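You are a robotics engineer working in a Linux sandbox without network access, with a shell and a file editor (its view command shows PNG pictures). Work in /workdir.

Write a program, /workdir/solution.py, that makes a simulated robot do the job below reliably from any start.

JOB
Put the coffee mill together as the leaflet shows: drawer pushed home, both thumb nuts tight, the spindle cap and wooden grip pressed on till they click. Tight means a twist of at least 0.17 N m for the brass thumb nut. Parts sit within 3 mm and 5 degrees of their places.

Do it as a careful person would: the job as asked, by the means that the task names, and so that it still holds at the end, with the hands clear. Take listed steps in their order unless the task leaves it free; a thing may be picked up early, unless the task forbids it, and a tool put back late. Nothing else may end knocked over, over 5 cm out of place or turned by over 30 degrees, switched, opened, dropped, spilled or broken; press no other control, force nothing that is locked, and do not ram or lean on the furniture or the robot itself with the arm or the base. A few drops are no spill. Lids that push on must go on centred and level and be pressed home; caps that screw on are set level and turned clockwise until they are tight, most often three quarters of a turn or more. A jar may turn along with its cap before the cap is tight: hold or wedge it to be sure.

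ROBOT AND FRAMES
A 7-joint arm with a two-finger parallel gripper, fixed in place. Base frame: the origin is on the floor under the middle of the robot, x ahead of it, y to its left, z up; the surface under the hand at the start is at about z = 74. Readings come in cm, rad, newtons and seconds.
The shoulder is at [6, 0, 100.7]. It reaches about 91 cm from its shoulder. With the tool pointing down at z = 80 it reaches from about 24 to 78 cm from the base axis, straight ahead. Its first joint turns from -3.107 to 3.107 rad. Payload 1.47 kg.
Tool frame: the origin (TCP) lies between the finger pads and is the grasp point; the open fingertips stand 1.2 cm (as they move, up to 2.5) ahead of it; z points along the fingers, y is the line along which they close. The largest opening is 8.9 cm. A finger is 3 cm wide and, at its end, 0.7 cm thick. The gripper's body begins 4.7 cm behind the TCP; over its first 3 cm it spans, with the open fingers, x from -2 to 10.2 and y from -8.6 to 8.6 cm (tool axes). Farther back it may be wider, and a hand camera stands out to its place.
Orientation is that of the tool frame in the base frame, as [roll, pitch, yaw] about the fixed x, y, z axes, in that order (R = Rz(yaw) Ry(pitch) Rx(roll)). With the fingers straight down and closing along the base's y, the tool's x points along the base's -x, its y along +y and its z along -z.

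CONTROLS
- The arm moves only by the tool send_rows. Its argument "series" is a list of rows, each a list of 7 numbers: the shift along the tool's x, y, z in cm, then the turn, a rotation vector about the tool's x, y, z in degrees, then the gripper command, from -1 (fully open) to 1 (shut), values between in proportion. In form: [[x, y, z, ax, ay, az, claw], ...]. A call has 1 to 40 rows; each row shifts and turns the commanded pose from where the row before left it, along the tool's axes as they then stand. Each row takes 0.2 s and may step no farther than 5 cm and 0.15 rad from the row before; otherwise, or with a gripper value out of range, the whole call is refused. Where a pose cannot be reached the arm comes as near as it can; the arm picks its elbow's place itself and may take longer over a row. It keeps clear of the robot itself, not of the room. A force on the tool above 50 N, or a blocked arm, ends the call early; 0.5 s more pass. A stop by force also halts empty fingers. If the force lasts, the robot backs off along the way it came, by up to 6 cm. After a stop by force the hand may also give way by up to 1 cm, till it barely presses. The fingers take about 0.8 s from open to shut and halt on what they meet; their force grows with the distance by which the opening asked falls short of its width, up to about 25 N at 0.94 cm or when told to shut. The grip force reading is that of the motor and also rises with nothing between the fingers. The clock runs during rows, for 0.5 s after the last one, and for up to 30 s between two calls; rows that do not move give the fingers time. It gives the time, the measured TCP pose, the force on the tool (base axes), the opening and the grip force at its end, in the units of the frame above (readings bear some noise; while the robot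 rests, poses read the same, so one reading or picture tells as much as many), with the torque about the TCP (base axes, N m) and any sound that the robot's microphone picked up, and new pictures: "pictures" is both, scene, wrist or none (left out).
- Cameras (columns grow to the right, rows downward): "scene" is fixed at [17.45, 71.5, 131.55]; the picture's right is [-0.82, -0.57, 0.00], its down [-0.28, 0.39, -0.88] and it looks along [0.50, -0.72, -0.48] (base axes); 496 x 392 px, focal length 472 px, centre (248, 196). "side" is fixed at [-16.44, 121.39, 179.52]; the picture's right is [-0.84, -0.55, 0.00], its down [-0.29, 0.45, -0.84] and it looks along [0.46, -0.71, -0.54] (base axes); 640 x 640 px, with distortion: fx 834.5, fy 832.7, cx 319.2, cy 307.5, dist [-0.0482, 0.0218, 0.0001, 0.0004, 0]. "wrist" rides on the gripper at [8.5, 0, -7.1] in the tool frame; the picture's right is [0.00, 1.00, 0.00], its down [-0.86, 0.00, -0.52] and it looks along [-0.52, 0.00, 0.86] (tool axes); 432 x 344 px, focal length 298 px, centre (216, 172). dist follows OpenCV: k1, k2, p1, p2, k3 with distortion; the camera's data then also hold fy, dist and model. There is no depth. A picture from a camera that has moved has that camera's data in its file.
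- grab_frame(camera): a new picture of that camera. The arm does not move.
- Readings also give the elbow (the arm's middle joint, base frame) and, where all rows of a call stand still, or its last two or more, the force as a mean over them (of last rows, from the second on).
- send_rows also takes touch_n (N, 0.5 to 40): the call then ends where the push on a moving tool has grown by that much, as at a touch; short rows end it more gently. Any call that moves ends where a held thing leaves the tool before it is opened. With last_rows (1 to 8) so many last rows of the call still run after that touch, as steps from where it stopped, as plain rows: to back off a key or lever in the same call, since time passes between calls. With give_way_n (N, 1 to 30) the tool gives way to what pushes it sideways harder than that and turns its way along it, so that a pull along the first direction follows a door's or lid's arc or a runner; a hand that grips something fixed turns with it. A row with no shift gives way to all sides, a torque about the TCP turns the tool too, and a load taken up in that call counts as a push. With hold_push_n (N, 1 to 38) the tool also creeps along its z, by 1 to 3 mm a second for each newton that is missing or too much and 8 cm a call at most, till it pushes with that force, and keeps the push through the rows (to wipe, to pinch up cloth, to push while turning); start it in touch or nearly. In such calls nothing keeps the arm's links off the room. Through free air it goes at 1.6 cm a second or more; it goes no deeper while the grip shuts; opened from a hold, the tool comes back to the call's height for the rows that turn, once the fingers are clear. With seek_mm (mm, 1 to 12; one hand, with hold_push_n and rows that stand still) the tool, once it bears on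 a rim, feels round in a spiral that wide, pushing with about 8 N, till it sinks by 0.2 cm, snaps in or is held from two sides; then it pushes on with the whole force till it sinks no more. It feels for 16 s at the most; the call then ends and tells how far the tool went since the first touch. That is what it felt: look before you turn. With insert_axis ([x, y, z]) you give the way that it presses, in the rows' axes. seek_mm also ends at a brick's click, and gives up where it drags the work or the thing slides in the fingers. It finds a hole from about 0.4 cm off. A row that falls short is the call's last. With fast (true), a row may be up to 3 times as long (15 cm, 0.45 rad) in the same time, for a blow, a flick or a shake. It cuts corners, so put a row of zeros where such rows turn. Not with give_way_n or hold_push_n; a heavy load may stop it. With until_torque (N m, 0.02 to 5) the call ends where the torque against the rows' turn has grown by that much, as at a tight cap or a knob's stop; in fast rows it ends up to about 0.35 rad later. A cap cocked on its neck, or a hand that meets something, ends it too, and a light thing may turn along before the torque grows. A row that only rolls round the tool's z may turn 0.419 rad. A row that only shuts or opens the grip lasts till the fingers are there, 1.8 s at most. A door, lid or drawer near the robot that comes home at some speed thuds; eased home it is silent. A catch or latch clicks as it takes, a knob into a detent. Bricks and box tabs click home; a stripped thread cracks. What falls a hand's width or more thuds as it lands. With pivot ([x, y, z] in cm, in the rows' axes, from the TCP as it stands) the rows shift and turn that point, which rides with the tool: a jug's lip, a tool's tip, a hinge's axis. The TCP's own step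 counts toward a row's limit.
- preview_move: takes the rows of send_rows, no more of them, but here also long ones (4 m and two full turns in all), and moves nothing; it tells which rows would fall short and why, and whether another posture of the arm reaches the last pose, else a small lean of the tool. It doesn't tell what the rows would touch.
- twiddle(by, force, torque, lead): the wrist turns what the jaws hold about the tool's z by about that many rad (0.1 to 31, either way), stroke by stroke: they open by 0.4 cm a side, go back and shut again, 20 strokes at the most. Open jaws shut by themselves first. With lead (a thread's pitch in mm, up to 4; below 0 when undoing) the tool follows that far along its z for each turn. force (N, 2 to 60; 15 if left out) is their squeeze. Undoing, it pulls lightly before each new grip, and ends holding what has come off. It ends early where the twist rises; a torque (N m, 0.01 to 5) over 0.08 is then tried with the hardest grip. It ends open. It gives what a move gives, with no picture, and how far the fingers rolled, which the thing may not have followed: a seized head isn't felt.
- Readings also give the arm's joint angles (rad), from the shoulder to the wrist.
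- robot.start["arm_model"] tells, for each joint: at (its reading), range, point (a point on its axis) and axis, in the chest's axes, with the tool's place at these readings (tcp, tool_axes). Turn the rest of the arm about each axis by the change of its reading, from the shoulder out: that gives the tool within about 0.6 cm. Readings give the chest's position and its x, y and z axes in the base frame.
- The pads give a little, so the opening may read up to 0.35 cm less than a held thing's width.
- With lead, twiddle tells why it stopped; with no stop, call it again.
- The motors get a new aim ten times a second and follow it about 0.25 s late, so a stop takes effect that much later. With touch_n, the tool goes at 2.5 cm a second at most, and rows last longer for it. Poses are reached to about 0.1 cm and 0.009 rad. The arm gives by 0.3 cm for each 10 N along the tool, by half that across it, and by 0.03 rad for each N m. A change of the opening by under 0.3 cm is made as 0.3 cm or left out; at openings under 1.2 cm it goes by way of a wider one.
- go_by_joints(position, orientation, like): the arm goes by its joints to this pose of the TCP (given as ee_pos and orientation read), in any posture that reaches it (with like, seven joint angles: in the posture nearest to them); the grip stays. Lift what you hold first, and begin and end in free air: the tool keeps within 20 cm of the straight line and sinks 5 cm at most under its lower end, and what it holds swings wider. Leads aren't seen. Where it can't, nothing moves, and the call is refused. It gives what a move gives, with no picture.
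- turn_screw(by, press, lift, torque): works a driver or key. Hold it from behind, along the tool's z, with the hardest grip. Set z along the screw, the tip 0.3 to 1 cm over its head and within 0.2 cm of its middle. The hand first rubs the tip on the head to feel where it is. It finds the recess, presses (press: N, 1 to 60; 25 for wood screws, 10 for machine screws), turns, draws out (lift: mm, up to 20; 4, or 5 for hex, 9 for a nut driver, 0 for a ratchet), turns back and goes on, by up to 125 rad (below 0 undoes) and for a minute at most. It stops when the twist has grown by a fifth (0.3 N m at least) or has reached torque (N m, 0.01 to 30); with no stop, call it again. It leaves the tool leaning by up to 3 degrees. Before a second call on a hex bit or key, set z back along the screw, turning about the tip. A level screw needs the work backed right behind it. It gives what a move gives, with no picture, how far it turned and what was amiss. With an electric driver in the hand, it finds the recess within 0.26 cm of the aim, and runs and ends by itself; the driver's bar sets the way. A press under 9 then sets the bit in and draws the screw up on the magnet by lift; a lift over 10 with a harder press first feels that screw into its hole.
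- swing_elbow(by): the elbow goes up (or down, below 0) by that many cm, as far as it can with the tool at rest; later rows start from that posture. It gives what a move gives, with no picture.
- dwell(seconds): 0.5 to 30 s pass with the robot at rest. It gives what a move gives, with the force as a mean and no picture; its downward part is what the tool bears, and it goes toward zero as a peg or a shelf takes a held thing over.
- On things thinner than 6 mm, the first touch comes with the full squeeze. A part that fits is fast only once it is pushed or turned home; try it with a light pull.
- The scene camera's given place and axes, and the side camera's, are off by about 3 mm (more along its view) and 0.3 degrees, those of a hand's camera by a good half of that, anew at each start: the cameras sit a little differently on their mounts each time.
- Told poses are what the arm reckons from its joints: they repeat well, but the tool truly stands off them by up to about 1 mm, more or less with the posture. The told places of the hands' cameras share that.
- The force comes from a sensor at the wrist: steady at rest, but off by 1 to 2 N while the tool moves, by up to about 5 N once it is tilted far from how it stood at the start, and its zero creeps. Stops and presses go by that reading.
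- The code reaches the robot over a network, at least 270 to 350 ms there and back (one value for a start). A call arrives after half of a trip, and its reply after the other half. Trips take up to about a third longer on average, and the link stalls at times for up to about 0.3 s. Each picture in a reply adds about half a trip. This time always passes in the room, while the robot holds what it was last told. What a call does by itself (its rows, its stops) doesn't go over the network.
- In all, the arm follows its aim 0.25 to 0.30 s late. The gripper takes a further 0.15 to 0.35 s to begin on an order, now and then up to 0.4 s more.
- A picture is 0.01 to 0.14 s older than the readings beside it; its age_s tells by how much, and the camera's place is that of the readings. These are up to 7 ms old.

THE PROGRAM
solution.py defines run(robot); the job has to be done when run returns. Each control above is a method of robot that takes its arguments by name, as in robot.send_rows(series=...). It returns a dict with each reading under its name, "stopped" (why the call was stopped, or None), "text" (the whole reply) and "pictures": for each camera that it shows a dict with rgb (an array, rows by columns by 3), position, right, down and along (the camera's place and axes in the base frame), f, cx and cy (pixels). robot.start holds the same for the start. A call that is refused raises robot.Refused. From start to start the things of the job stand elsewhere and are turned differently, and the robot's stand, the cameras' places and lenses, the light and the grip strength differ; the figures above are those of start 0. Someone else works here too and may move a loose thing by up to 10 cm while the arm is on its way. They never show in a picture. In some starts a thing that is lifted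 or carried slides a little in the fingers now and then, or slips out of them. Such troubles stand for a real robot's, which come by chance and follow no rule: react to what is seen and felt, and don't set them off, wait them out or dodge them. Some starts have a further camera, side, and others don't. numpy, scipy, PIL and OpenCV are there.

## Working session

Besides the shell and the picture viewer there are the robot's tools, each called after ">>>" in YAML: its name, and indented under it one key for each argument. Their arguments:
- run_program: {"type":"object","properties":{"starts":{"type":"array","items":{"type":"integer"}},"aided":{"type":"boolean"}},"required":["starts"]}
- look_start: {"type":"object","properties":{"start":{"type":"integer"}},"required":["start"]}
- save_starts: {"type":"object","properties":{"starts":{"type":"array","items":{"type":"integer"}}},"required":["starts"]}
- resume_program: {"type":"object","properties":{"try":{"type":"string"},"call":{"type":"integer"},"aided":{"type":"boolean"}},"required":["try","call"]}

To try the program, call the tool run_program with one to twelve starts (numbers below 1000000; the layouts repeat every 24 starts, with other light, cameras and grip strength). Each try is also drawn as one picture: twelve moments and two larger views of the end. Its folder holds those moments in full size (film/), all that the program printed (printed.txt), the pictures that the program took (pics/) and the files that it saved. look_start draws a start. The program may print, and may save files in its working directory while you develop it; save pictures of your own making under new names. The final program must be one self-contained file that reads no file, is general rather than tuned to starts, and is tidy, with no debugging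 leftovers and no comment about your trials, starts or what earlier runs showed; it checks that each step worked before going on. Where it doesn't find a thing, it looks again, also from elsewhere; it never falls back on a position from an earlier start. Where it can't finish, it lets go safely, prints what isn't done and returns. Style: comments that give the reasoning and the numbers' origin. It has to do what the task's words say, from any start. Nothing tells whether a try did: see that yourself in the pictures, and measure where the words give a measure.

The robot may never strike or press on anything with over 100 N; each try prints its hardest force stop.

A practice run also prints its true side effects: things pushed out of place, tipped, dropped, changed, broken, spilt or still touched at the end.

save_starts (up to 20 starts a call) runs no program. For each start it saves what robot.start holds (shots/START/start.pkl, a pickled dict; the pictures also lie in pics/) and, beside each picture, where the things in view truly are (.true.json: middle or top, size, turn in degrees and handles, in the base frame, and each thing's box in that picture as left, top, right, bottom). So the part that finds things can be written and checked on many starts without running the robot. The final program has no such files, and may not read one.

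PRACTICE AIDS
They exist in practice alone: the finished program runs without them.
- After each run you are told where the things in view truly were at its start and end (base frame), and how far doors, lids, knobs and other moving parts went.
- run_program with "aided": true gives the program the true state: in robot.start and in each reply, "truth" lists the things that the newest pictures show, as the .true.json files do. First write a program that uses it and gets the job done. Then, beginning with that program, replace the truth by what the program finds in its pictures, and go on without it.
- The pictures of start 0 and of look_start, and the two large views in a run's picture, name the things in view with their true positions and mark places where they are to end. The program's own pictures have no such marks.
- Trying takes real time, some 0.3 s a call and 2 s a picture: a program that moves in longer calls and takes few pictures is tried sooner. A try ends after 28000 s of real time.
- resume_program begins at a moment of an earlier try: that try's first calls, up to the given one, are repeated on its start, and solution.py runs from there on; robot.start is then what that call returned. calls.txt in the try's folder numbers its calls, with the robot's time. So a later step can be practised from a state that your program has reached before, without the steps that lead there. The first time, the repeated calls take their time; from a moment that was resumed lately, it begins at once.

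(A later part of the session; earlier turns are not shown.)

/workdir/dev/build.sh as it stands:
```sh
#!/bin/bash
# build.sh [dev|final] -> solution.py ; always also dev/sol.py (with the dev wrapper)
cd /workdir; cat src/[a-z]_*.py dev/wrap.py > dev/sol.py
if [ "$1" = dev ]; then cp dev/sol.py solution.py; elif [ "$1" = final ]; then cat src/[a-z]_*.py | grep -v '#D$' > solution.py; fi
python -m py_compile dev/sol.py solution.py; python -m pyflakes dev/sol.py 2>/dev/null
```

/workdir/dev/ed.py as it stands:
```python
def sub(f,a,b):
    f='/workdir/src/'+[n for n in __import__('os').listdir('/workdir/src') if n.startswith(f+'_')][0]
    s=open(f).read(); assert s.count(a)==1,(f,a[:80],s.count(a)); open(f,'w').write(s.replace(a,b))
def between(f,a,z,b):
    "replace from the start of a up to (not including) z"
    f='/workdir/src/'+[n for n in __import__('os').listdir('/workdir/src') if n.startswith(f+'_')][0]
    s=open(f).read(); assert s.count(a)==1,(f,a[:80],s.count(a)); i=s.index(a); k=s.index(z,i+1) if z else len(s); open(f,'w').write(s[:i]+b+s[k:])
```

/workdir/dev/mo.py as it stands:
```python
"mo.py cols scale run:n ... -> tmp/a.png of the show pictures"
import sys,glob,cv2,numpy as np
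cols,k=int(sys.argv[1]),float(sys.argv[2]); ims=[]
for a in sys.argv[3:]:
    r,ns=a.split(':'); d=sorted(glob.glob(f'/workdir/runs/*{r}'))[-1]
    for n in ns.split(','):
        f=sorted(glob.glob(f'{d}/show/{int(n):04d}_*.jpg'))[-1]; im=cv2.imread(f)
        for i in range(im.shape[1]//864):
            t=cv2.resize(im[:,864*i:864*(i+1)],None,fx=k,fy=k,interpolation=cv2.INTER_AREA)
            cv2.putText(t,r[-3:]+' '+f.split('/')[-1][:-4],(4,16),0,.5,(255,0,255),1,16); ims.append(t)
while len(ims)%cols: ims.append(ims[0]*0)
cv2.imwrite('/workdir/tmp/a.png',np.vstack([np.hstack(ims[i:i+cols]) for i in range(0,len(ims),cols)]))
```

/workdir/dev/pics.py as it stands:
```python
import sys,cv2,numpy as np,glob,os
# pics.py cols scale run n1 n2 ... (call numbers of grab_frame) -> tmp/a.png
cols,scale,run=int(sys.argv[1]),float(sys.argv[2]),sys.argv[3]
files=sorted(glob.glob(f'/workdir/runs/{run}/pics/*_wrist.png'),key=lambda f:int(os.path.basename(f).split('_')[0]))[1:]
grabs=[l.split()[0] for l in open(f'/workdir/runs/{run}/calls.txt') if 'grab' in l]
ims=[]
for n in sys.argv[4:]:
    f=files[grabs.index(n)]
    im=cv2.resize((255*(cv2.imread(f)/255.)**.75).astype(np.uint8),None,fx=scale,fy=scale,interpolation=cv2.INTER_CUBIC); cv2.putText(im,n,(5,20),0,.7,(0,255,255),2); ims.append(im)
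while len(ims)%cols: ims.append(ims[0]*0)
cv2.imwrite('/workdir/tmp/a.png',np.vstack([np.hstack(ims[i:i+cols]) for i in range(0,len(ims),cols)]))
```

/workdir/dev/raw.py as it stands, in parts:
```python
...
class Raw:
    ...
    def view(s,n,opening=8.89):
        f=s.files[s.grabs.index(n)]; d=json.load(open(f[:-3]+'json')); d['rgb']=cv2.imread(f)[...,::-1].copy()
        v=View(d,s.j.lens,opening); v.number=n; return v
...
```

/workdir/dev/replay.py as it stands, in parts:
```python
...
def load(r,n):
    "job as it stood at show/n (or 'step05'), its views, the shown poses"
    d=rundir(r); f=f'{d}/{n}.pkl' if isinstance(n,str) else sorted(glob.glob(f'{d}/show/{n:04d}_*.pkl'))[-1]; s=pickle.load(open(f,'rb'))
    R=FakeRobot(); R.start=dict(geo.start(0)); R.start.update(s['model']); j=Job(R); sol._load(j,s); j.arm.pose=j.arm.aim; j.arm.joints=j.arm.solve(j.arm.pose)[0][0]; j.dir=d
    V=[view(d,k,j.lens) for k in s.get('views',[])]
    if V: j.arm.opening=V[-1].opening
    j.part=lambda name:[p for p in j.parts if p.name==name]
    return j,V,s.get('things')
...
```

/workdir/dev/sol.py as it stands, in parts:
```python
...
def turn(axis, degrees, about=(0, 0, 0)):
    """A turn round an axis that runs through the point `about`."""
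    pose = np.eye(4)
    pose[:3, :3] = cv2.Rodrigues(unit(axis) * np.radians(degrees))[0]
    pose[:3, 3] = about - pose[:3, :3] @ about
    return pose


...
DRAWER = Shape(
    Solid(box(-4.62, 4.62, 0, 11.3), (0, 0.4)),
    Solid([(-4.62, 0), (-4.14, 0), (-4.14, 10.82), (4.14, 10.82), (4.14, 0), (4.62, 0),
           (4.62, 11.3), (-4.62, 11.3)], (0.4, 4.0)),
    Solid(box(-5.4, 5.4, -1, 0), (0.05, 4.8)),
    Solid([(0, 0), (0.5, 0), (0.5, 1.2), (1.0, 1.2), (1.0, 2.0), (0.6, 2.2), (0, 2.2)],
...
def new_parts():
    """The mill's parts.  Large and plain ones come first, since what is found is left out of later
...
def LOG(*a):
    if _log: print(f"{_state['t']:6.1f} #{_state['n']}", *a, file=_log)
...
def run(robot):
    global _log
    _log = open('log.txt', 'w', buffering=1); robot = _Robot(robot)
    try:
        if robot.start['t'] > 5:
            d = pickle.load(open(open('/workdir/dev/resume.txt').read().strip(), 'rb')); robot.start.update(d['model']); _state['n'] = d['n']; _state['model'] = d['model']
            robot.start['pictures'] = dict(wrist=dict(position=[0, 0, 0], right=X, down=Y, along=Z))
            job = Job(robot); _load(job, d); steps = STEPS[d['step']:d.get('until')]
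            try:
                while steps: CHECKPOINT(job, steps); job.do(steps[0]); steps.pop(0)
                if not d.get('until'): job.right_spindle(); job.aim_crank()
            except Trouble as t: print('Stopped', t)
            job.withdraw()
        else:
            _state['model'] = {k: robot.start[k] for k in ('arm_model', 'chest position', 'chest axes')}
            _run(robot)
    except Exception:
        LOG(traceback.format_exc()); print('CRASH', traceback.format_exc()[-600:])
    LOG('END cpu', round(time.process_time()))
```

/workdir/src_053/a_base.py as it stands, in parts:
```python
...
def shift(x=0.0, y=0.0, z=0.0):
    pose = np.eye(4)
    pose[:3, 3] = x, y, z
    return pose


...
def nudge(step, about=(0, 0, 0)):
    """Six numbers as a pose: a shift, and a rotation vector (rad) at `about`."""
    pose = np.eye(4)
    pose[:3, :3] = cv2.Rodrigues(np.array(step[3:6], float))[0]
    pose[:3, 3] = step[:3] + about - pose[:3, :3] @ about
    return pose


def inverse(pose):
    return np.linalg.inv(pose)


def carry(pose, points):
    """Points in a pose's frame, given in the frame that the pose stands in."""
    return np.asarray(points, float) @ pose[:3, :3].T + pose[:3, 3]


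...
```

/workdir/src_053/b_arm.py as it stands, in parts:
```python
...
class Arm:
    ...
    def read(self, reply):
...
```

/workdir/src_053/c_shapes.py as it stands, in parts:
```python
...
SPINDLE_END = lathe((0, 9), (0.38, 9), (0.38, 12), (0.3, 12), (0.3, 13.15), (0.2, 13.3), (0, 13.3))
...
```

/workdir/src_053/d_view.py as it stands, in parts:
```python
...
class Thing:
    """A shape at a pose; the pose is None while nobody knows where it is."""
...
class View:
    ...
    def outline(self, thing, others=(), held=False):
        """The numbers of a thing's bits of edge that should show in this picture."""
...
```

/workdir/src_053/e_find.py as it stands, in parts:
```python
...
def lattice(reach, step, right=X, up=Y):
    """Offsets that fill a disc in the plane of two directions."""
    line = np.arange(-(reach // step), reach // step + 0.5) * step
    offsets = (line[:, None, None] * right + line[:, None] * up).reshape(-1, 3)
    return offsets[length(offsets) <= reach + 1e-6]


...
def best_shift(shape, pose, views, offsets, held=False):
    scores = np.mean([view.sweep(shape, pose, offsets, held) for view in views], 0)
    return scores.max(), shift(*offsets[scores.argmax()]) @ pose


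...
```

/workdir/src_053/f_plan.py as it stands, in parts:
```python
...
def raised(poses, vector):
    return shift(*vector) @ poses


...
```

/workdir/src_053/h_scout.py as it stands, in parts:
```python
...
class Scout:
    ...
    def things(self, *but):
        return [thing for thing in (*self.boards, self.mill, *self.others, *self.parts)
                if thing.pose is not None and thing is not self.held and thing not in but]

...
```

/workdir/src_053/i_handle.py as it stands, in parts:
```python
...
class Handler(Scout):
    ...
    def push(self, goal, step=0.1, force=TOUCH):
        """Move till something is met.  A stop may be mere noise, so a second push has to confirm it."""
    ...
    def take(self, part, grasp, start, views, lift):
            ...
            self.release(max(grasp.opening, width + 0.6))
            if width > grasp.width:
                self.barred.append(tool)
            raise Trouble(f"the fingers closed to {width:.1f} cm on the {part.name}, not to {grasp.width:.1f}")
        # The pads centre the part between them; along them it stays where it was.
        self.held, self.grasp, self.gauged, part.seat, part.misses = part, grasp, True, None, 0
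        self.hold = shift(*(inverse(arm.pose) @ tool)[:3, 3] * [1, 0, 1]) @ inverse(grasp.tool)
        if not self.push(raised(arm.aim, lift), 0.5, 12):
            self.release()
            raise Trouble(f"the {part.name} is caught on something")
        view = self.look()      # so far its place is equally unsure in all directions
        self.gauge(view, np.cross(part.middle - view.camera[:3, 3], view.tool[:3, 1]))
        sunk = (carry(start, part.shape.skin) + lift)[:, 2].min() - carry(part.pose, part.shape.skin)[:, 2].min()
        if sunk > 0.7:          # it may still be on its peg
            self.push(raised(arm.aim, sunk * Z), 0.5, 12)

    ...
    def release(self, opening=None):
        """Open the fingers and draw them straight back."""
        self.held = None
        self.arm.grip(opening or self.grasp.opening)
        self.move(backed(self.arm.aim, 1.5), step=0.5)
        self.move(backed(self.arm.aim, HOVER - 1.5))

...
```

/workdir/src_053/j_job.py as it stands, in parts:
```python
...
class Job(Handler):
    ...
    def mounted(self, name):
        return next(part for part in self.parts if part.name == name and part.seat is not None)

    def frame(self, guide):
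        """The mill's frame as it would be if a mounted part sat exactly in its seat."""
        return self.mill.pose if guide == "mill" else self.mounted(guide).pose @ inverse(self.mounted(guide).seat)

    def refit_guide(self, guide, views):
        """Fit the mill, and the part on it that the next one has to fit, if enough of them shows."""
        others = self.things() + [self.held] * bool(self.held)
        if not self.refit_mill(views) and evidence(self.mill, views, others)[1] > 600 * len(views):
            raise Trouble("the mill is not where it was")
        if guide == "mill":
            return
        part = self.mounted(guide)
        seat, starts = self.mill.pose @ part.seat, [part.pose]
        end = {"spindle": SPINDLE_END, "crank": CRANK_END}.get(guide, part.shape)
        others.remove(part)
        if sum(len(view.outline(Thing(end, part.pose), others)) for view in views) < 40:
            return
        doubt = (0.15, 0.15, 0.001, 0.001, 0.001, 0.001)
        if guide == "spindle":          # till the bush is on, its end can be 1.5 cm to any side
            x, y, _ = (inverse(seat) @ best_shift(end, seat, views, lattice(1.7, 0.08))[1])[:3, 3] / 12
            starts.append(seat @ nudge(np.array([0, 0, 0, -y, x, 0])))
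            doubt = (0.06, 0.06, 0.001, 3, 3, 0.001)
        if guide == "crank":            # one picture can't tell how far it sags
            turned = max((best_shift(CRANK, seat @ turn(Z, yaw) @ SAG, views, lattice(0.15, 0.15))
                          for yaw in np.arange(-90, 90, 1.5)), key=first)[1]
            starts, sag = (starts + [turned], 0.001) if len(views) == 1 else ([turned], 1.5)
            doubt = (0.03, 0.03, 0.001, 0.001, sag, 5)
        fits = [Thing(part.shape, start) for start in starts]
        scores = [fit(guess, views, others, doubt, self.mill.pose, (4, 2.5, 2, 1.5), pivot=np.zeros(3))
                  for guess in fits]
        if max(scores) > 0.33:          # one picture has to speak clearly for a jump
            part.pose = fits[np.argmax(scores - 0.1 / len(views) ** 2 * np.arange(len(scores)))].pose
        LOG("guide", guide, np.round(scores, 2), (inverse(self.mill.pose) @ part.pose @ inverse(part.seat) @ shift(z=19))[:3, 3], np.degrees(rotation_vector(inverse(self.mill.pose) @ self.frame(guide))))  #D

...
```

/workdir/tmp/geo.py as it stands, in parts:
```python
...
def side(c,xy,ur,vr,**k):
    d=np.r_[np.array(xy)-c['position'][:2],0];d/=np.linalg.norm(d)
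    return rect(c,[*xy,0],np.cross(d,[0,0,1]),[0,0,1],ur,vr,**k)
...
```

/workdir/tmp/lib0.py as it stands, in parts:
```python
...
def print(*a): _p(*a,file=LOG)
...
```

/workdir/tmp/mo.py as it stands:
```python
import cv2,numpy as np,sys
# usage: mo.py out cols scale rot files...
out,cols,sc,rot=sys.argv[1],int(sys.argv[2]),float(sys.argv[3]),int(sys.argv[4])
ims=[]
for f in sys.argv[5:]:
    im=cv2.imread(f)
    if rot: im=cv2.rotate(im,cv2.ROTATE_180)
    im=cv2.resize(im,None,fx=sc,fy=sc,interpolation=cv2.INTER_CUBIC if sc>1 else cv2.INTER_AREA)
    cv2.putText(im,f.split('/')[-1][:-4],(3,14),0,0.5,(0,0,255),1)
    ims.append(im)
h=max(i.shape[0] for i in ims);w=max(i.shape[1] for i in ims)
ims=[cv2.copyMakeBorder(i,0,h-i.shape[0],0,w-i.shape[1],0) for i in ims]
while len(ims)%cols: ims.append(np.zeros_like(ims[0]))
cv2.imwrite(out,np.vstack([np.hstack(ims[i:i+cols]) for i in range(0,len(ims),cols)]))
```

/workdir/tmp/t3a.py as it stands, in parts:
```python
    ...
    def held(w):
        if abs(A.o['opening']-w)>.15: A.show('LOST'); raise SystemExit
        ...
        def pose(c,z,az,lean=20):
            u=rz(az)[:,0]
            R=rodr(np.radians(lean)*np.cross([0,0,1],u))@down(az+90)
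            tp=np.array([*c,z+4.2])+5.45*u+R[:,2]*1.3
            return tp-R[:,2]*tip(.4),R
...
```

```bash
cd /workdir; for f in runs/04[489]_*/log.txt runs/053_*/log.txt; do a=$(grep "END cap" $f | cut -d' ' -f6-); [ -n "$a" ] && echo "$(echo $f | cut -c6-17) $a | $(grep rocked $f | cut -d' ' -f4- | tr '\n' ' ') | guides $(awk '/rocked/,/END angle/' $f | grep -c 'guide crank')"; done
```

```text
044_start210 0.68 [ 0.11  0.07 -0.04] | [-0.04 -0.05 21.01] [ 0.5 -1.9  0. ]  | guides 2
044_start240 0.65 [-0.04  0.01 -0.02] | [-0.3   0.05 20.97] [ 1.2 -4.5  0.9]  | guides 2
044_start241 0.7 [ 0.09 -0.05 -0.06] | [-0.23 -0.03 20.97] [ 0.  -1.9  0.9]  | guides 2
044_start242 0.71 [-0.08  0.01 -0.02] | [-0.13  0.02 21.02] [-0.5 -0.7  0.4]  | guides 1
044_start243 0.67 [-0.06  0.   -0.06] | [-0.31 -0.   21.06] [-1.9 -5.4  0. ]  | guides 2
044_start244 0.67 [ 0.06 -0.05 -0.03] | [-0.15 -0.03 21.01] [-1.8 -2.2 -0.7]  | guides 3
044_start245 0.63 [ 0.07  0.01 -0.04] | [-0.12  0.01 21.02] [-1.3 -2.  -0.1]  | guides 2
044_start246 0.66 [-0.    0.01 -0.04] | [-0.26 -0.07 20.99] [ 0.4 -2.2  0.1]  | guides 2
044_start247 0.69 [-0.03  0.01 -0.05] | [-0.18 -0.02 20.98] [ 0.2 -1.1  0.6]  | guides 1
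044_start248 0.65 [ 0.1   0.08 -0.07] | [-0.28 -0.05 20.92] [-0.2 -3.  -0.2]  | guides 2
044_start249 0.69 [ 0.05  0.07 -0.03] | [-0.21 -0.04 21.05] [-0.6 -1.   0.1]  | guides 2
044_start251 0.66 [ 0.04  0.02 -0.07] | [-0.19 -0.05 21.08] [-0.4 -1.7 -1. ]  | guides 2
048_start265 0.64 [-0.03 -0.01 -0.01] | [-0.35 -0.06 21.03] [-0.4 -1.4  0. ]  | guides 2
048_start267 0.66 [ 0.14 -0.01 -0.01] | [-0.09  0.01 20.96] [-0.2 -1.1  0.8]  | guides 2
048_start269 0.69 [ 0.02 -0.01 -0.05] | [-0.33 -0.02 21.01] [ 0.8 -4.2  0.1]  | guides 1
048_start272 0.67 [-0.04  0.02 -0.03] | [-0.34 -0.04 20.98] [ 0.3 -4.8 -0.8]  | guides 1
048_start274 0.63 [ 0.11 -0.06 -0.02] | [-0.14  0.01 20.97] [ 2.3 -1.7  1.5]  | guides 2
048_start275 0.67 [ 0.07 -0.02 -0.04] | [-0.24 -0.07 21.01] [-0.4 -4.5  1.1]  | guides 2
049_start276 0.66 [ 0.15 -0.04 -0.08] | [-0.11 -0.05 21.01] [ 0.9 -1.8 -0.5]  | guides 2
049_start279 0.7 [ 0.11 -0.1  -0.05] | [-0.04  0.08 21.  ] [-0.1 -0.8 -0.2]  | guides 2
049_start282 0.68 [-0.02 -0.01 -0.04] | [-0.19 -0.05 20.97] [ 0.3 -3.5  0.7]  | guides 2
049_start283 0.67 [-0.02 -0.02 -0.06] | [-0.25 -0.03 21.07] [-1.  -0.7  0.5]  | guides 2
049_start284 0.68 [ 0.04  0.05 -0.06] | [-0.18 -0.01 21.04] [ 0.8 -2.1 -0.1]  | guides 2
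049_start287 0.66 [-0.06  0.06  0.01] | [-0.18 -0.01 21.07] [ 0.7 -1.5 -1.6]  | guides 1
053_start294 0.67 [-0.02  0.13 -0.05] | [-0.19 -0.03 21.03] [ 1.  -0.9  0.7]  | guides 1
053_start300 0.64 [ 0.   -0.01 -0.02] | [-0.27 -0.03 20.94] [-1.7 -1.8 -0.7]  | guides 2
053_start301 0.68 [ 0.06 -0.05 -0.03] | [-0.16  0.03 21.09] [ 0.  -0.8  0.2]  | guides 2
053_start302 0.65 [ 0.05  0.05 -0.04] | [-0.14 -0.07 21.04] [-0.2 -1.7  1.1]  | guides 1
053_start303 0.69 [-0.04 -0.06 -0.08] | [-0.26 -0.02 21.1 ] [ 0.7 -2.5  0.1]  | guides 2
053_start304 0.69 [-0.01  0.03 -0.07] | [-0.29 -0.04 21.06] [ 0.8 -1.7  0.6]  | guides 2
053_start305 0.62 [ 0.06 -0.05 -0.06] | [-0.15 -0.05 21.06] [ 1.6 -1.1 -0.9]  | guides 2
053_start306 0.71 [ 0.24 -0.02 -0.05] | [-0.14 -0.   20.99] [-0.1 -1.9  2.6]  | guides 2
053_start307 0.62 [ 0.04  0.   -0.09] | [-0.18 -0.01 20.96] [ 0.5 -0.6 -0.4]  | guides 2
053_start308 0.61 [-0.04 -0.02 -0.03] | [-0.34 -0.01 21.08] [ 0.9 -5.3  0.7]  | guides 2
053_start309 0.66 [ 0.29 -0.07 -0.04] | [-0.14 -0.01 20.97] [-0.2 -1.3 -0.3]  | guides 2
053_start310 0.64 [ 0.07 -0.03 -0.07] | [-0.15 -0.04 20.98] [-0.3 -1.5  0. ]  | guides 2
```

```bash
cd /workdir; cat > tmp/gs.py <<'E'
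import glob,re,numpy as np
rows=[]
for f in sorted(glob.glob('/workdir/runs/04[0489]_*/log.txt')+glob.glob('/workdir/runs/053_*/log.txt')):
    step=None; L=open(f).read().split('\n')
    for i,l in enumerate(L):
        m=re.search(r'===== (\w+)',l)
        if m: step=m.group(1)
        m=re.search(r'guide spindle \[([^\]]*)\] \[([^\]]*)\]',l)
        if m:
            s=np.array(m.group(1).split(),float); p=np.array(m.group(2).split(),float)
            t=next((re.search(r'mine-true \[([^\]]*)\]',x) for x in L[i+1:i+3] if 'true mill spindle' in x),None)
            e=np.hypot(*np.array(t.group(1).split(),float)[:2]) if t else np.nan
            rows.append((f[14:26],step,np.hypot(*p[:2]),e,s,p))
for st in ('spring','collar','bridge','bush','wheel','washer','crank','cap'):
    r=[x for x in rows if x[1]==st]; a=np.array([x[2] for x in r]); e=np.array([x[3] for x in r])
    print(st,len(r),'off pct',np.percentile(a,[50,90,99,100]).round(2),'err',np.nanpercentile(e,[50,90,99,100]).round(2))
    for x in r:
        if x[3]>0.3 or st in('wheel','washer','crank','cap') and x[2]>0.5: print('    ',x[0],x[2].round(2),round(x[3],2),x[4],x[5])
E
python tmp/gs.py
```

```text
spring 115 off pct [0.04 0.11 0.22 0.23] err [0.07 0.12 0.16 0.16]
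collar 112 off pct [0.04 0.07 0.11 0.16] err [0.07 0.13 0.15 0.15]
bridge 22 off pct [0.05 0.1  0.12 0.13] err [nan nan nan nan]
bush 56 off pct [0.06 0.12 0.22 0.28] err [0.08 0.15 0.28 0.29]
wheel 94 off pct [0.12 0.22 0.33 0.34] err [0.08 0.17 0.25 0.29]
washer 94 off pct [0.09 0.21 0.26 0.26] err [0.08 0.17 0.26 0.26]
crank 64 off pct [0.15 0.24 0.28 0.32] err [0.1  0.18 0.2  0.21]
cap 54 off pct [0.18 0.31 0.81 1.05] err [0.12 0.25 0.42 0.49]
     044_start240 0.59 0.35 [0.31 0.59] [-0.11 -0.58 18.99]
     044_start240 0.47 0.3 [0.53 0.53] [-0.07 -0.46 18.99]
     044_start240 0.29 0.33 [0.42 0.44] [-0.06 -0.28 19.  ]
     053_start306 1.05 0.49 [0.57 0.69] [ 0.06 -1.05 18.96]
numpy/lib/_nanfunctions_impl.py:1406: RuntimeWarning: All-NaN slice encountered
  return _nanquantile_unchecked(
```

```bash
cd /workdir; python - <<'E'
import sys; sys.path.insert(0,'dev')
from ed import *
sub('j','''        if guide == "spindle":          # till the bush is on, its end can be 1.5 cm to any side
            x, y, _ = (inverse(seat) @ best_shift(end, seat, views, lattice(1.7, 0.08))[1])[:3, 3] / 12
            starts.append(seat @ nudge(np.array([0, 0, 0, -y, x, 0])))
            doubt = (0.06, 0.06, 0.001, 3, 3, 0.001)
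''','''        if guide == "spindle":          # its end can be 1.5 cm to any side, but only 0.4 once the bush is on
            bushed = any(other.name == "bush" and other.seat is not None for other in self.parts)
            play, lean = (0.45, 1.2) if bushed else (1.7, 3)
            x, y, _ = (inverse(seat) @ best_shift(end, seat, views, lattice(play, 0.08))[1])[:3, 3] / 12
            starts.append(seat @ nudge(np.array([0, 0, 0, -y, x, 0])))
            doubt = (0.06, 0.06, 0.001, lean, lean, 0.001)
''')
sub('j','''            raise
        self.release()
        # From here on''','''            raise
        if step.name == "bush":         # the crank will lean the spindle to its side, so the play is taken up the other way
            self.push(raised(self.arm.aim, -0.4 * frame[:3, 0]))
            LOG("shoved", carry(inverse(seat), part.middle), self.arm.force)  #D
        self.release()
        # From here on''')
E
bash dev/build.sh; cd tmp; export OMP_NUM_THREADS=1 OPENBLAS_NUM_THREADS=1; cat > t33.py <<'E'
from t15 import *
import os
logs=[]
sol.LOG=lambda *a:logs.append(a)
for f in sorted(glob.glob('/workdir/runs/053_*/show/*sight_cap.pkl')+glob.glob('/workdir/runs/044_start24[0-3]/show/*sight_cap.pkl')):
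    run=f.split('/')[3]; n=int(os.path.basename(f)[:4])
    s=pickle.load(open(f,'rb')); j,V,T=load(run,n)
    sp=j.mounted('spindle'); old=(inverse(j.mill.pose)@sp.pose@inverse(sp.seat)@shift(z=19))[:2,3]
    sp.pose=j.mill.pose@sp.seat; logs.clear()
    if j.held: j.held.pose=V[0].tool@j.hold
    j.refit_guide('spindle',V)
    print(run,n,'old',old,'new',logs[-1][2:4])
E
python t33.py; cd ..; python dev/mo.py 1 1 053_start306:795
```

```text
044_start240 806 old [-0.11 -0.58] new (array([0.35, 0.63]), array([-0.11, -0.58, 18.99]))
044_start240 811 old [-0.07 -0.46] new (array([0.49, 0.53]), array([ 0.04, -0.02, 19.  ]))
044_start240 863 old [-0.06 -0.28] new (array([0.45, 0.44]), array([ 0.03,  0.12, 19.  ]))
044_start241 984 old [ 0.09 -0.02] new (array([0.69, 0.69]), array([ 0.08, -0.  , 19.  ]))
044_start242 797 old [ 0.13 -0.03] new (array([0.77, 0.77]), array([ 0.13, -0.03, 19.  ]))
044_start243 942 old [-0.02 -0.15] new (array([0.59, 0.59]), array([-0.01, -0.13, 19.  ]))
053_start294 866 old [0.19 0.05] new (array([0.48, 0.75]), array([-0.17, -0.58, 18.99]))
053_start300 786 old [ 0.09 -0.05] new (array([0.55, 0.55]), array([ 0.11, -0.04, 19.  ]))
053_start300 792 old [0.11 0.01] new (array([0.61, 0.61]), array([ 0.11,  0.02, 19.  ]))
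053_start301 830 old [ 0.17 -0.11] new (array([0.55, 0.55]), array([ 0.16, -0.1 , 19.  ]))
053_start302 864 old [ 0.05 -0.23] new (array([0.54, 0.66]), array([ 0.06, -0.21, 19.  ]))
053_start303 824 old [ 0.05 -0.34] new (array([0.43, 0.59]), array([ 0.05, -0.33, 19.  ]))
053_start304 802 old [ 0.04 -0.15] new (array([0.73, 0.73]), array([ 0.01, -0.12, 19.  ]))
053_start305 882 old [-0.04 -0.2 ] new (array([0.59, 0.59]), array([-0.05, -0.2 , 19.  ]))
053_start306 795 old [ 0.06 -1.05] new (array([0.39, 0.56]), array([ 0.26, -0.11, 19.  ]))
053_start306 931 old [0.27 0.05] new (array([0.42, 0.77]), array([ 0.27,  0.05, 19.  ]))
053_start306 937 old [0.23 0.04] new (array([0.77, 0.77]), array([ 0.23,  0.04, 19.  ]))
053_start307 802 old [0.16 0.01] new (array([0.56, 0.48]), array([ 0.1 , -0.09, 19.  ]))
053_start308 921 old [ 0.05 -0.15] new (array([0.48, 0.38]), array([ 0.05, -0.12, 19.  ]))
053_start309 773 old [ 0.29 -0.08] new (array([0.28, 0.66]), array([ 0.29, -0.05, 19.  ]))
053_start310 780 old [-0.02  0.06] new (array([0.65, 0.65]), array([-0.02,  0.07, 19.  ]))
peak MB 137
```

View /workdir/tmp/a.png

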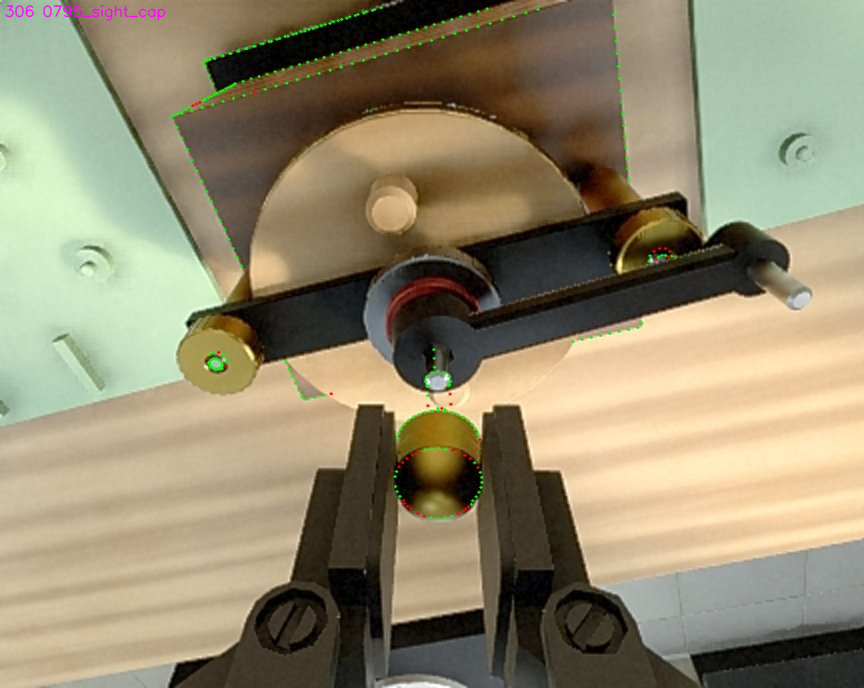

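```bash
cd /workdir/tmp; export OMP_NUM_THREADS=1 OPENBLAS_NUM_THREADS=1; cat >> gs.py <<'E'
print('jumps')
for x in rows:
    if x[4][1]>x[4][0]+0.1 and x[1] in('bush','wheel','washer','crank','cap'): print('  ',x[0],x[1],x[4],x[5],round(x[3],2))
E
python gs.py 2>/dev/null | sed -n '/jumps/,$p'; cat > t34.py <<'E'
from t15 import *
import os
for name in ('collar','bush','wheel','washer','crank','cap'):
  c=[]
  for f in sorted(glob.glob(f'/workdir/runs/053_*/show/*sight_{name}.pkl')):
    run=f.split('/')[3]; n=int(os.path.basename(f)[:4])
    j,V,T=load(run,n); sp=j.mounted('spindle'); others=j.things(sp)+[j.held]*bool(j.held)
    c.append(len(V[0].outline(Thing(SPINDLE_END,sp.pose),others)))
  print(name,c)
E
python t34.py
```

```text
jumps
   044_start240 cap [0.31 0.59] [-0.11 -0.58 18.99] 0.35
   044_start251 crank [0.33 0.52] [ 0.19 -0.02 19.  ] nan
   053_start306 cap [0.57 0.69] [ 0.06 -1.05 18.96] 0.49
   053_start306 cap [0.15 0.77] [ 0.27  0.05 19.  ] 0.11
collar [106, 106, 105, 105, 108, 105, 107, 108, 107, 107, 105, 106]
bush [107, 77, 109, 78, 76, 107, 79, 80, 105, 79, 78, 108, 79, 108, 79, 80, 107, 79, 78, 108, 78, 107, 77, 107, 78, 106, 77, 72, 106, 76, 78]
wheel [76, 75, 71, 75, 80, 85, 75, 72, 77, 76, 70, 78]
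washer [88, 89, 88, 90, 88, 91, 91, 89, 88, 86, 89, 89]
crank [0, 81, 0, 0, 87, 0, 82, 0, 81, 83, 0, 0]
cap [55, 60, 60, 58, 57, 58, 54, 57, 42, 55, 55, 59, 59, 59, 56]
peak MB 148
```

```bash
cd /workdir; python - <<'E'
import sys; sys.path.insert(0,'dev')
from ed import *
between('j','''        if sum(len(view.outline(Thing(end, part.pose), others)) for view in views) < 40:''','''        if guide == "crank":            # one picture can't''','''        shown = sum(len(view.outline(Thing(end, part.pose), others)) for view in views)
        if shown < 40:
            return
        doubt = (0.06, 0.06, 0.001, 3, 3, 0.001) if guide == "spindle" else (0.15, 0.15, 0.001, 0.001, 0.001, 0.001)
        # The spindle's end can be 1.5 cm to any side.  The stub above the crank, with
        # some 60 points, is too little to seek it by in one picture: other edges fit as well.
        if guide == "spindle" and shown > 65:
            x, y, _ = (inverse(seat) @ best_shift(end, seat, views, lattice(1.7, 0.08))[1])[:3, 3] / 12
            starts.append(seat @ nudge(np.array([0, 0, 0, -y, x, 0])))
''')
sub('j','''        if step.name == "bush":         # the crank will lean the spindle to its side, so the play is taken up the other way
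''','''        if step.name == "bush":         # the crank will lean the spindle its way, so the bridge's play goes the other
''')
E
sed -n 20,52p src/j_job.py; bash dev/build.sh dev; grep -n "grab_frame" runs/050_start294/calls.txt | sed -n 44,56p; head -3 runs/050_start294/printed.txt; python dev/pics.py 4 0.8 050_start294 110 113 115 117 119 122 124 127
```

```text
        return self.mill.pose if guide == "mill" else self.mounted(guide).pose @ inverse(self.mounted(guide).seat)

    def refit_guide(self, guide, views):
        """Fit the mill, and the part on it that the next one has to fit, if enough of them shows."""
        others = self.things() + [self.held] * bool(self.held)
        if not self.refit_mill(views) and evidence(self.mill, views, others)[1] > 600 * len(views):
            raise Trouble("the mill is not where it was")
        if guide == "mill":
            return
        part = self.mounted(guide)
        seat, starts = self.mill.pose @ part.seat, [part.pose]
        end = {"spindle": SPINDLE_END, "crank": CRANK_END}.get(guide, part.shape)
        others.remove(part)
        shown = sum(len(view.outline(Thing(end, part.pose), others)) for view in views)
        if shown < 40:
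            return
        doubt = (0.06, 0.06, 0.001, 3, 3, 0.001) if guide == "spindle" else (0.15, 0.15, 0.001, 0.001, 0.001, 0.001)
        # The spindle's end can be 1.5 cm to any side.  The stub above the crank, with
        # some 60 points, is too little to seek it by in one picture: other edges fit as well.
        if guide == "spindle" and shown > 65:
            x, y, _ = (inverse(seat) @ best_shift(end, seat, views, lattice(1.7, 0.08))[1])[:3, 3] / 12
            starts.append(seat @ nudge(np.array([0, 0, 0, -y, x, 0])))
        if guide == "crank":            # one picture can't tell how far it sags
            turned = max((best_shift(CRANK, seat @ turn(Z, yaw) @ SAG, views, lattice(0.15, 0.15))
                          for yaw in np.arange(-90, 90, 1.5)), key=first)[1]
            starts, sag = (starts + [turned], 0.001) if len(views) == 1 else ([turned], 1.5)
            doubt = (0.03, 0.03, 0.001, 0.001, sag, 5)
        fits = [Thing(part.shape, start) for start in starts]
        scores = [fit(guess, views, others, doubt, self.mill.pose, (4, 2.5, 2, 1.5), pivot=np.zeros(3))
                  for guess in fits]
        if max(scores) > 0.33:          # one picture has to speak clearly for a jump
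            part.pose = fits[np.argmax(scores - 0.1 / len(views) ** 2 * np.arange(len(scores)))].pose
        LOG("guide", guide, np.round(scores, 2), (inverse(self.mill.pose) @ part.pose @ inverse(part.seat) @ shift(z=19))[:3, 3], np.degrees(rotation_vector(inverse(self.mill.pose) @ self.frame(guide))))  #D
113:113 188.1 s grab_frame
115:115 193.9 s grab_frame
117:117 213.9 s grab_frame
119:119 216.3 s grab_frame
122:122 232.2 s grab_frame
124:124 235.2 s grab_frame
127:127 239.9 s grab_frame
129:129 241.5 s grab_frame
132:132 255.6 s grab_frame
134:134 259.5 s grab_frame
137:137 263.6 s grab_frame
139:139 265.1 s grab_frame
142:142 279.9 s grab_frame
Trying again: the fingers can't get at the drawer
Trying again: the fingers can't get at the drawer
Trying again: the fingers can't get at the drawer
```

View /workdir/tmp/a.png

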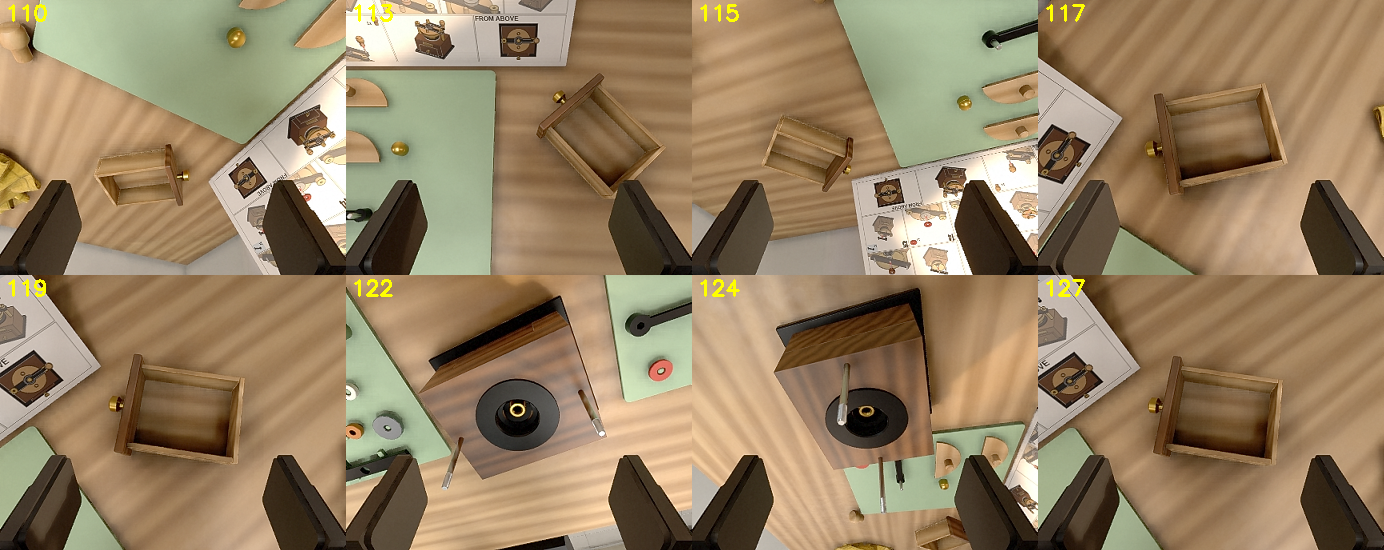

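```bash
cd /workdir; python - <<'E'
import pickle,sys; sys.path.insert(0,'dev')
from sol import *
d=pickle.load(open('/workdir/runs/053_start294/step00.pkl','rb')); d['until']=1; d['n']=124; d['claw']=-1.0
d['mill']=shift(55.95,-16.38,74)@turn(Z,-85)
k=[p.name for p in new_parts()].index('drawer'); pose=shift(69,-69.7,76.4)@turn(Z,131)@shift(*-DRAWER.middle); d['parts'][k]=(pose,None,None)
pickle.dump(d,open('/workdir/tmp/r294.pkl','wb')); open('/workdir/dev/resume.txt','w').write('/workdir/tmp/r294.pkl')
E
```

```text
(no output)
```

>>> resume_program:
  try: "050_start294"
  call: 124
  aided: true

```text
start 294: the program ran to its end; ended at 543 s after 131 calls; force stops 0; side effects: none; picture: runs/054_start294/film.png
truly, at the start (base frame, cm): coffee mill middle [64.6, -16.3, 81.9], turned -31.0 degrees; ring burr middle [75.0, 6.5, 76.1], turned -90.0 degrees; mill spindle middle [69.5, 0.5, 81.4], turned -90.0 degrees; coil spring middle [68.3, 8.8, 75.8], turned 2.0 degrees; spring collar middle [63.0, 4.5, 75.8], turned -90.0 degrees; bean hopper middle [81.5, 19.1, 76.5], turned -85.0 degrees; brass pillar middle [66.6, 29.7, 76.3], turned 27.0 degrees; hopper lid middle [75.1, -36.2, 75.9], turned -90.0 degrees; brass pillar middle [62.9, 30.8, 76.3], turned -173.0 degrees; hopper lid middle [67.3, -36.2, 75.9], turned -90.0 degrees; iron bridge middle [51.0, 11.0, 76.0], turned -90.0 degrees; bearing bush middle [57.6, 8.0, 75.5], turned -104.0 degrees; setting wheel middle [56.5, 3.0, 75.8], turned -90.0 degrees; fibre washer middle [52.0, -34.0, 75.7], turned -90.0 degrees; crank handle middle [58.5, -36.0, 76.4], turned -90.0 degrees; mill drawer middle [68.2, -59.9, 77.0], turned 130.0 degrees
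truly, at the end (base frame, cm): coffee mill middle [55.7, -16.4, 81.9], turned -85.0 degrees; ring burr middle [75.0, 6.5, 76.1], turned -90.0 degrees; mill spindle middle [69.5, 0.5, 81.4], turned -90.0 degrees; coil spring middle [68.3, 8.8, 75.8], turned 2.0 degrees; spring collar middle [63.0, 4.5, 75.8], turned -90.0 degrees; bean hopper middle [81.5, 19.1, 76.5], turned -85.0 degrees; brass pillar middle [66.6, 29.7, 76.3], turned 27.0 degrees; hopper lid middle [75.1, -36.2, 75.9], turned -90.0 degrees; brass pillar middle [62.9, 30.8, 76.3], turned -173.0 degrees; hopper lid middle [67.3, -36.2, 75.9], turned -90.0 degrees; iron bridge middle [51.0, 11.0, 76.0], turned -90.0 degrees; bearing bush middle [57.6, 8.0, 75.5], turned -104.0 degrees; setting wheel middle [56.5, 3.0, 75.8], turned -90.0 degrees; fibre washer middle [52.0, -34.0, 75.7], turned -90.0 degrees; crank handle middle [58.5, -36.0, 76.4], turned -90.0 degrees; mill drawer middle [53.6, -16.7, 77.6], turned -85.0 degrees
```

```bash
cd /workdir; grep -v "glide\|route\|gauge" runs/054_start294/log.txt | cut -c1-170 | head -36
```

```text
   0.0 #124 ===== drawer cpu 0
 240.4 #129 confirm drawer [0.81] [ 68.96 -69.66  76.48] 0
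 240.4 #129       true mill drawer [69.0, -69.7, 76.4] tilt 0 yaw 131.0 mine-true [-0.04  0.04  0.08] tilt 0.5
 240.4 #129 plan drawer 24.0 None
 240.4 #129 rake drawer [inf, inf, 6.2, 6.3, 5.7]
 240.4 #129 rake 8.89 [ 66.24 -61.73  79.55] 50 [-2.68  2.97  0.  ] [[-0.81  1.38  0.    0.67  0.8   0.34 -0.98]]
 264.6 #134 nipped 0.0 [-1.1  0.3 -0.1] [-0.76  1.4  -0.14  0.64  0.96  0.39 -1.01]
 268.3 #135 drawn 0.0 [-1.   0.1 -0.2] [-0.8   1.14  0.04  1.06  1.13  0.22 -1.34]
 278.7 #143 confirm drawer [0.24, 0.77, 0.48] [ 68.97 -69.62  76.41] 0
 278.7 #143       true mill drawer [69.0, -69.7, 76.4] tilt 0 yaw 131.0 mine-true [-0.03  0.08  0.01] tilt 0.1
 278.7 #143 plan drawer 24.0 None
 278.7 #143 rake drawer [inf, inf, 6.4, 6.5, 5.9]
 278.7 #143 rake 8.89 [ 66.24 -61.69  79.49] 50 [-3.16  2.46  0.  ] [[-0.81  1.38  0.    0.67  0.8   0.34 -0.98]]
 306.3 #149 nipped 0.0 [-1.4  0.4 -0.3] [-0.76  1.39 -0.14  0.66  0.97  0.38 -1.03]
 310.7 #150 drawn 0.0 [-1.4  0.1 -0.3] [-0.81  1.14  0.04  1.07  1.14  0.23 -1.36]
 322.0 #158 confirm drawer [0.18, 0.81, 0.53] [ 68.98 -69.61  76.45] 1
 322.0 #158       true mill drawer [69.0, -69.7, 76.4] tilt 0 yaw 131.0 mine-true [-0.02  0.09  0.05] tilt 0.5
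 322.0 #158 plan drawer 24.0 None
 322.0 #158 rake drawer [inf, inf, 9.4, 10.3, 7.5]
 322.0 #158 rake 8.89 [ 66.47 -61.78  79.31] 50 [-3.54  1.87  0.  ] [[-0.81  1.41  0.    0.62  0.77  0.35 -0.95]]
 350.4 #164 nipped 1.06 [-1.2  0.7 -0.1] [-0.76  1.43 -0.15  0.6   0.94  0.39 -0.98]
 353.2 #165    ! send_rows stopped in row 10: the held thing left the tool; the commanded pose is now the measured on [] open 0.0
 355.1 #166 drawn 0.0 [-1.5  0.1 -0.1] [-0.82  1.16  0.05  1.03  1.12  0.24 -1.35]
 365.4 #174 confirm drawer [0.0, 0.77, 0.47] [ 67.74 -68.93  76.41] 0
 365.4 #174       true mill drawer [67.8, -69.0, 76.4] tilt 0 yaw 135.0 mine-true [-0.06  0.07  0.01] tilt 0.3
 365.4 #174 plan drawer 24.0 None
 365.4 #174 rake drawer [inf, inf, -6.9, -7.5, -8.0]
 365.4 #174 rake 8.89 [ 65.98 -61.29  79.67] 40 [-2.67  2.98  0.  ] [[-0.79  1.38  0.    0.63 -0.07  0.44  0.1 ]]
 391.9 #178 nipped 0.99 [-0.9 -0.1 -0.2] [-0.79  1.38  0.    0.63 -0.07  0.44  0.1 ]
 395.6 #179 drawn 0.99 [-0.1 -0.8  2.1] [-0.78  1.11 -0.02  1.14 -0.08  0.2   0.13]
 407.0 #186 confirm drawer [0.52, 0.77, 0.0] [ 64.36 -66.51  76.39] 0
 407.0 #186       true mill drawer [64.4, -66.6, 76.4] tilt 0 yaw 132.0 mine-true [-0.04  0.09 -0.01] tilt 0.4
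 407.0 #186 plan drawer 24.0 None
 419.2 #190 take drawer 0.77 0.75 True [ 0.01  0.01 -0.03]
 419.2 #190       true mill drawer [64.4, -66.6, 76.4] tilt 0 yaw 132.0 mine-true [-0.03  0.1  -0.04] tilt 0.6
 426.3 #193 grip 0.99 0.99 [-0.    0.09 -0.  ]
```

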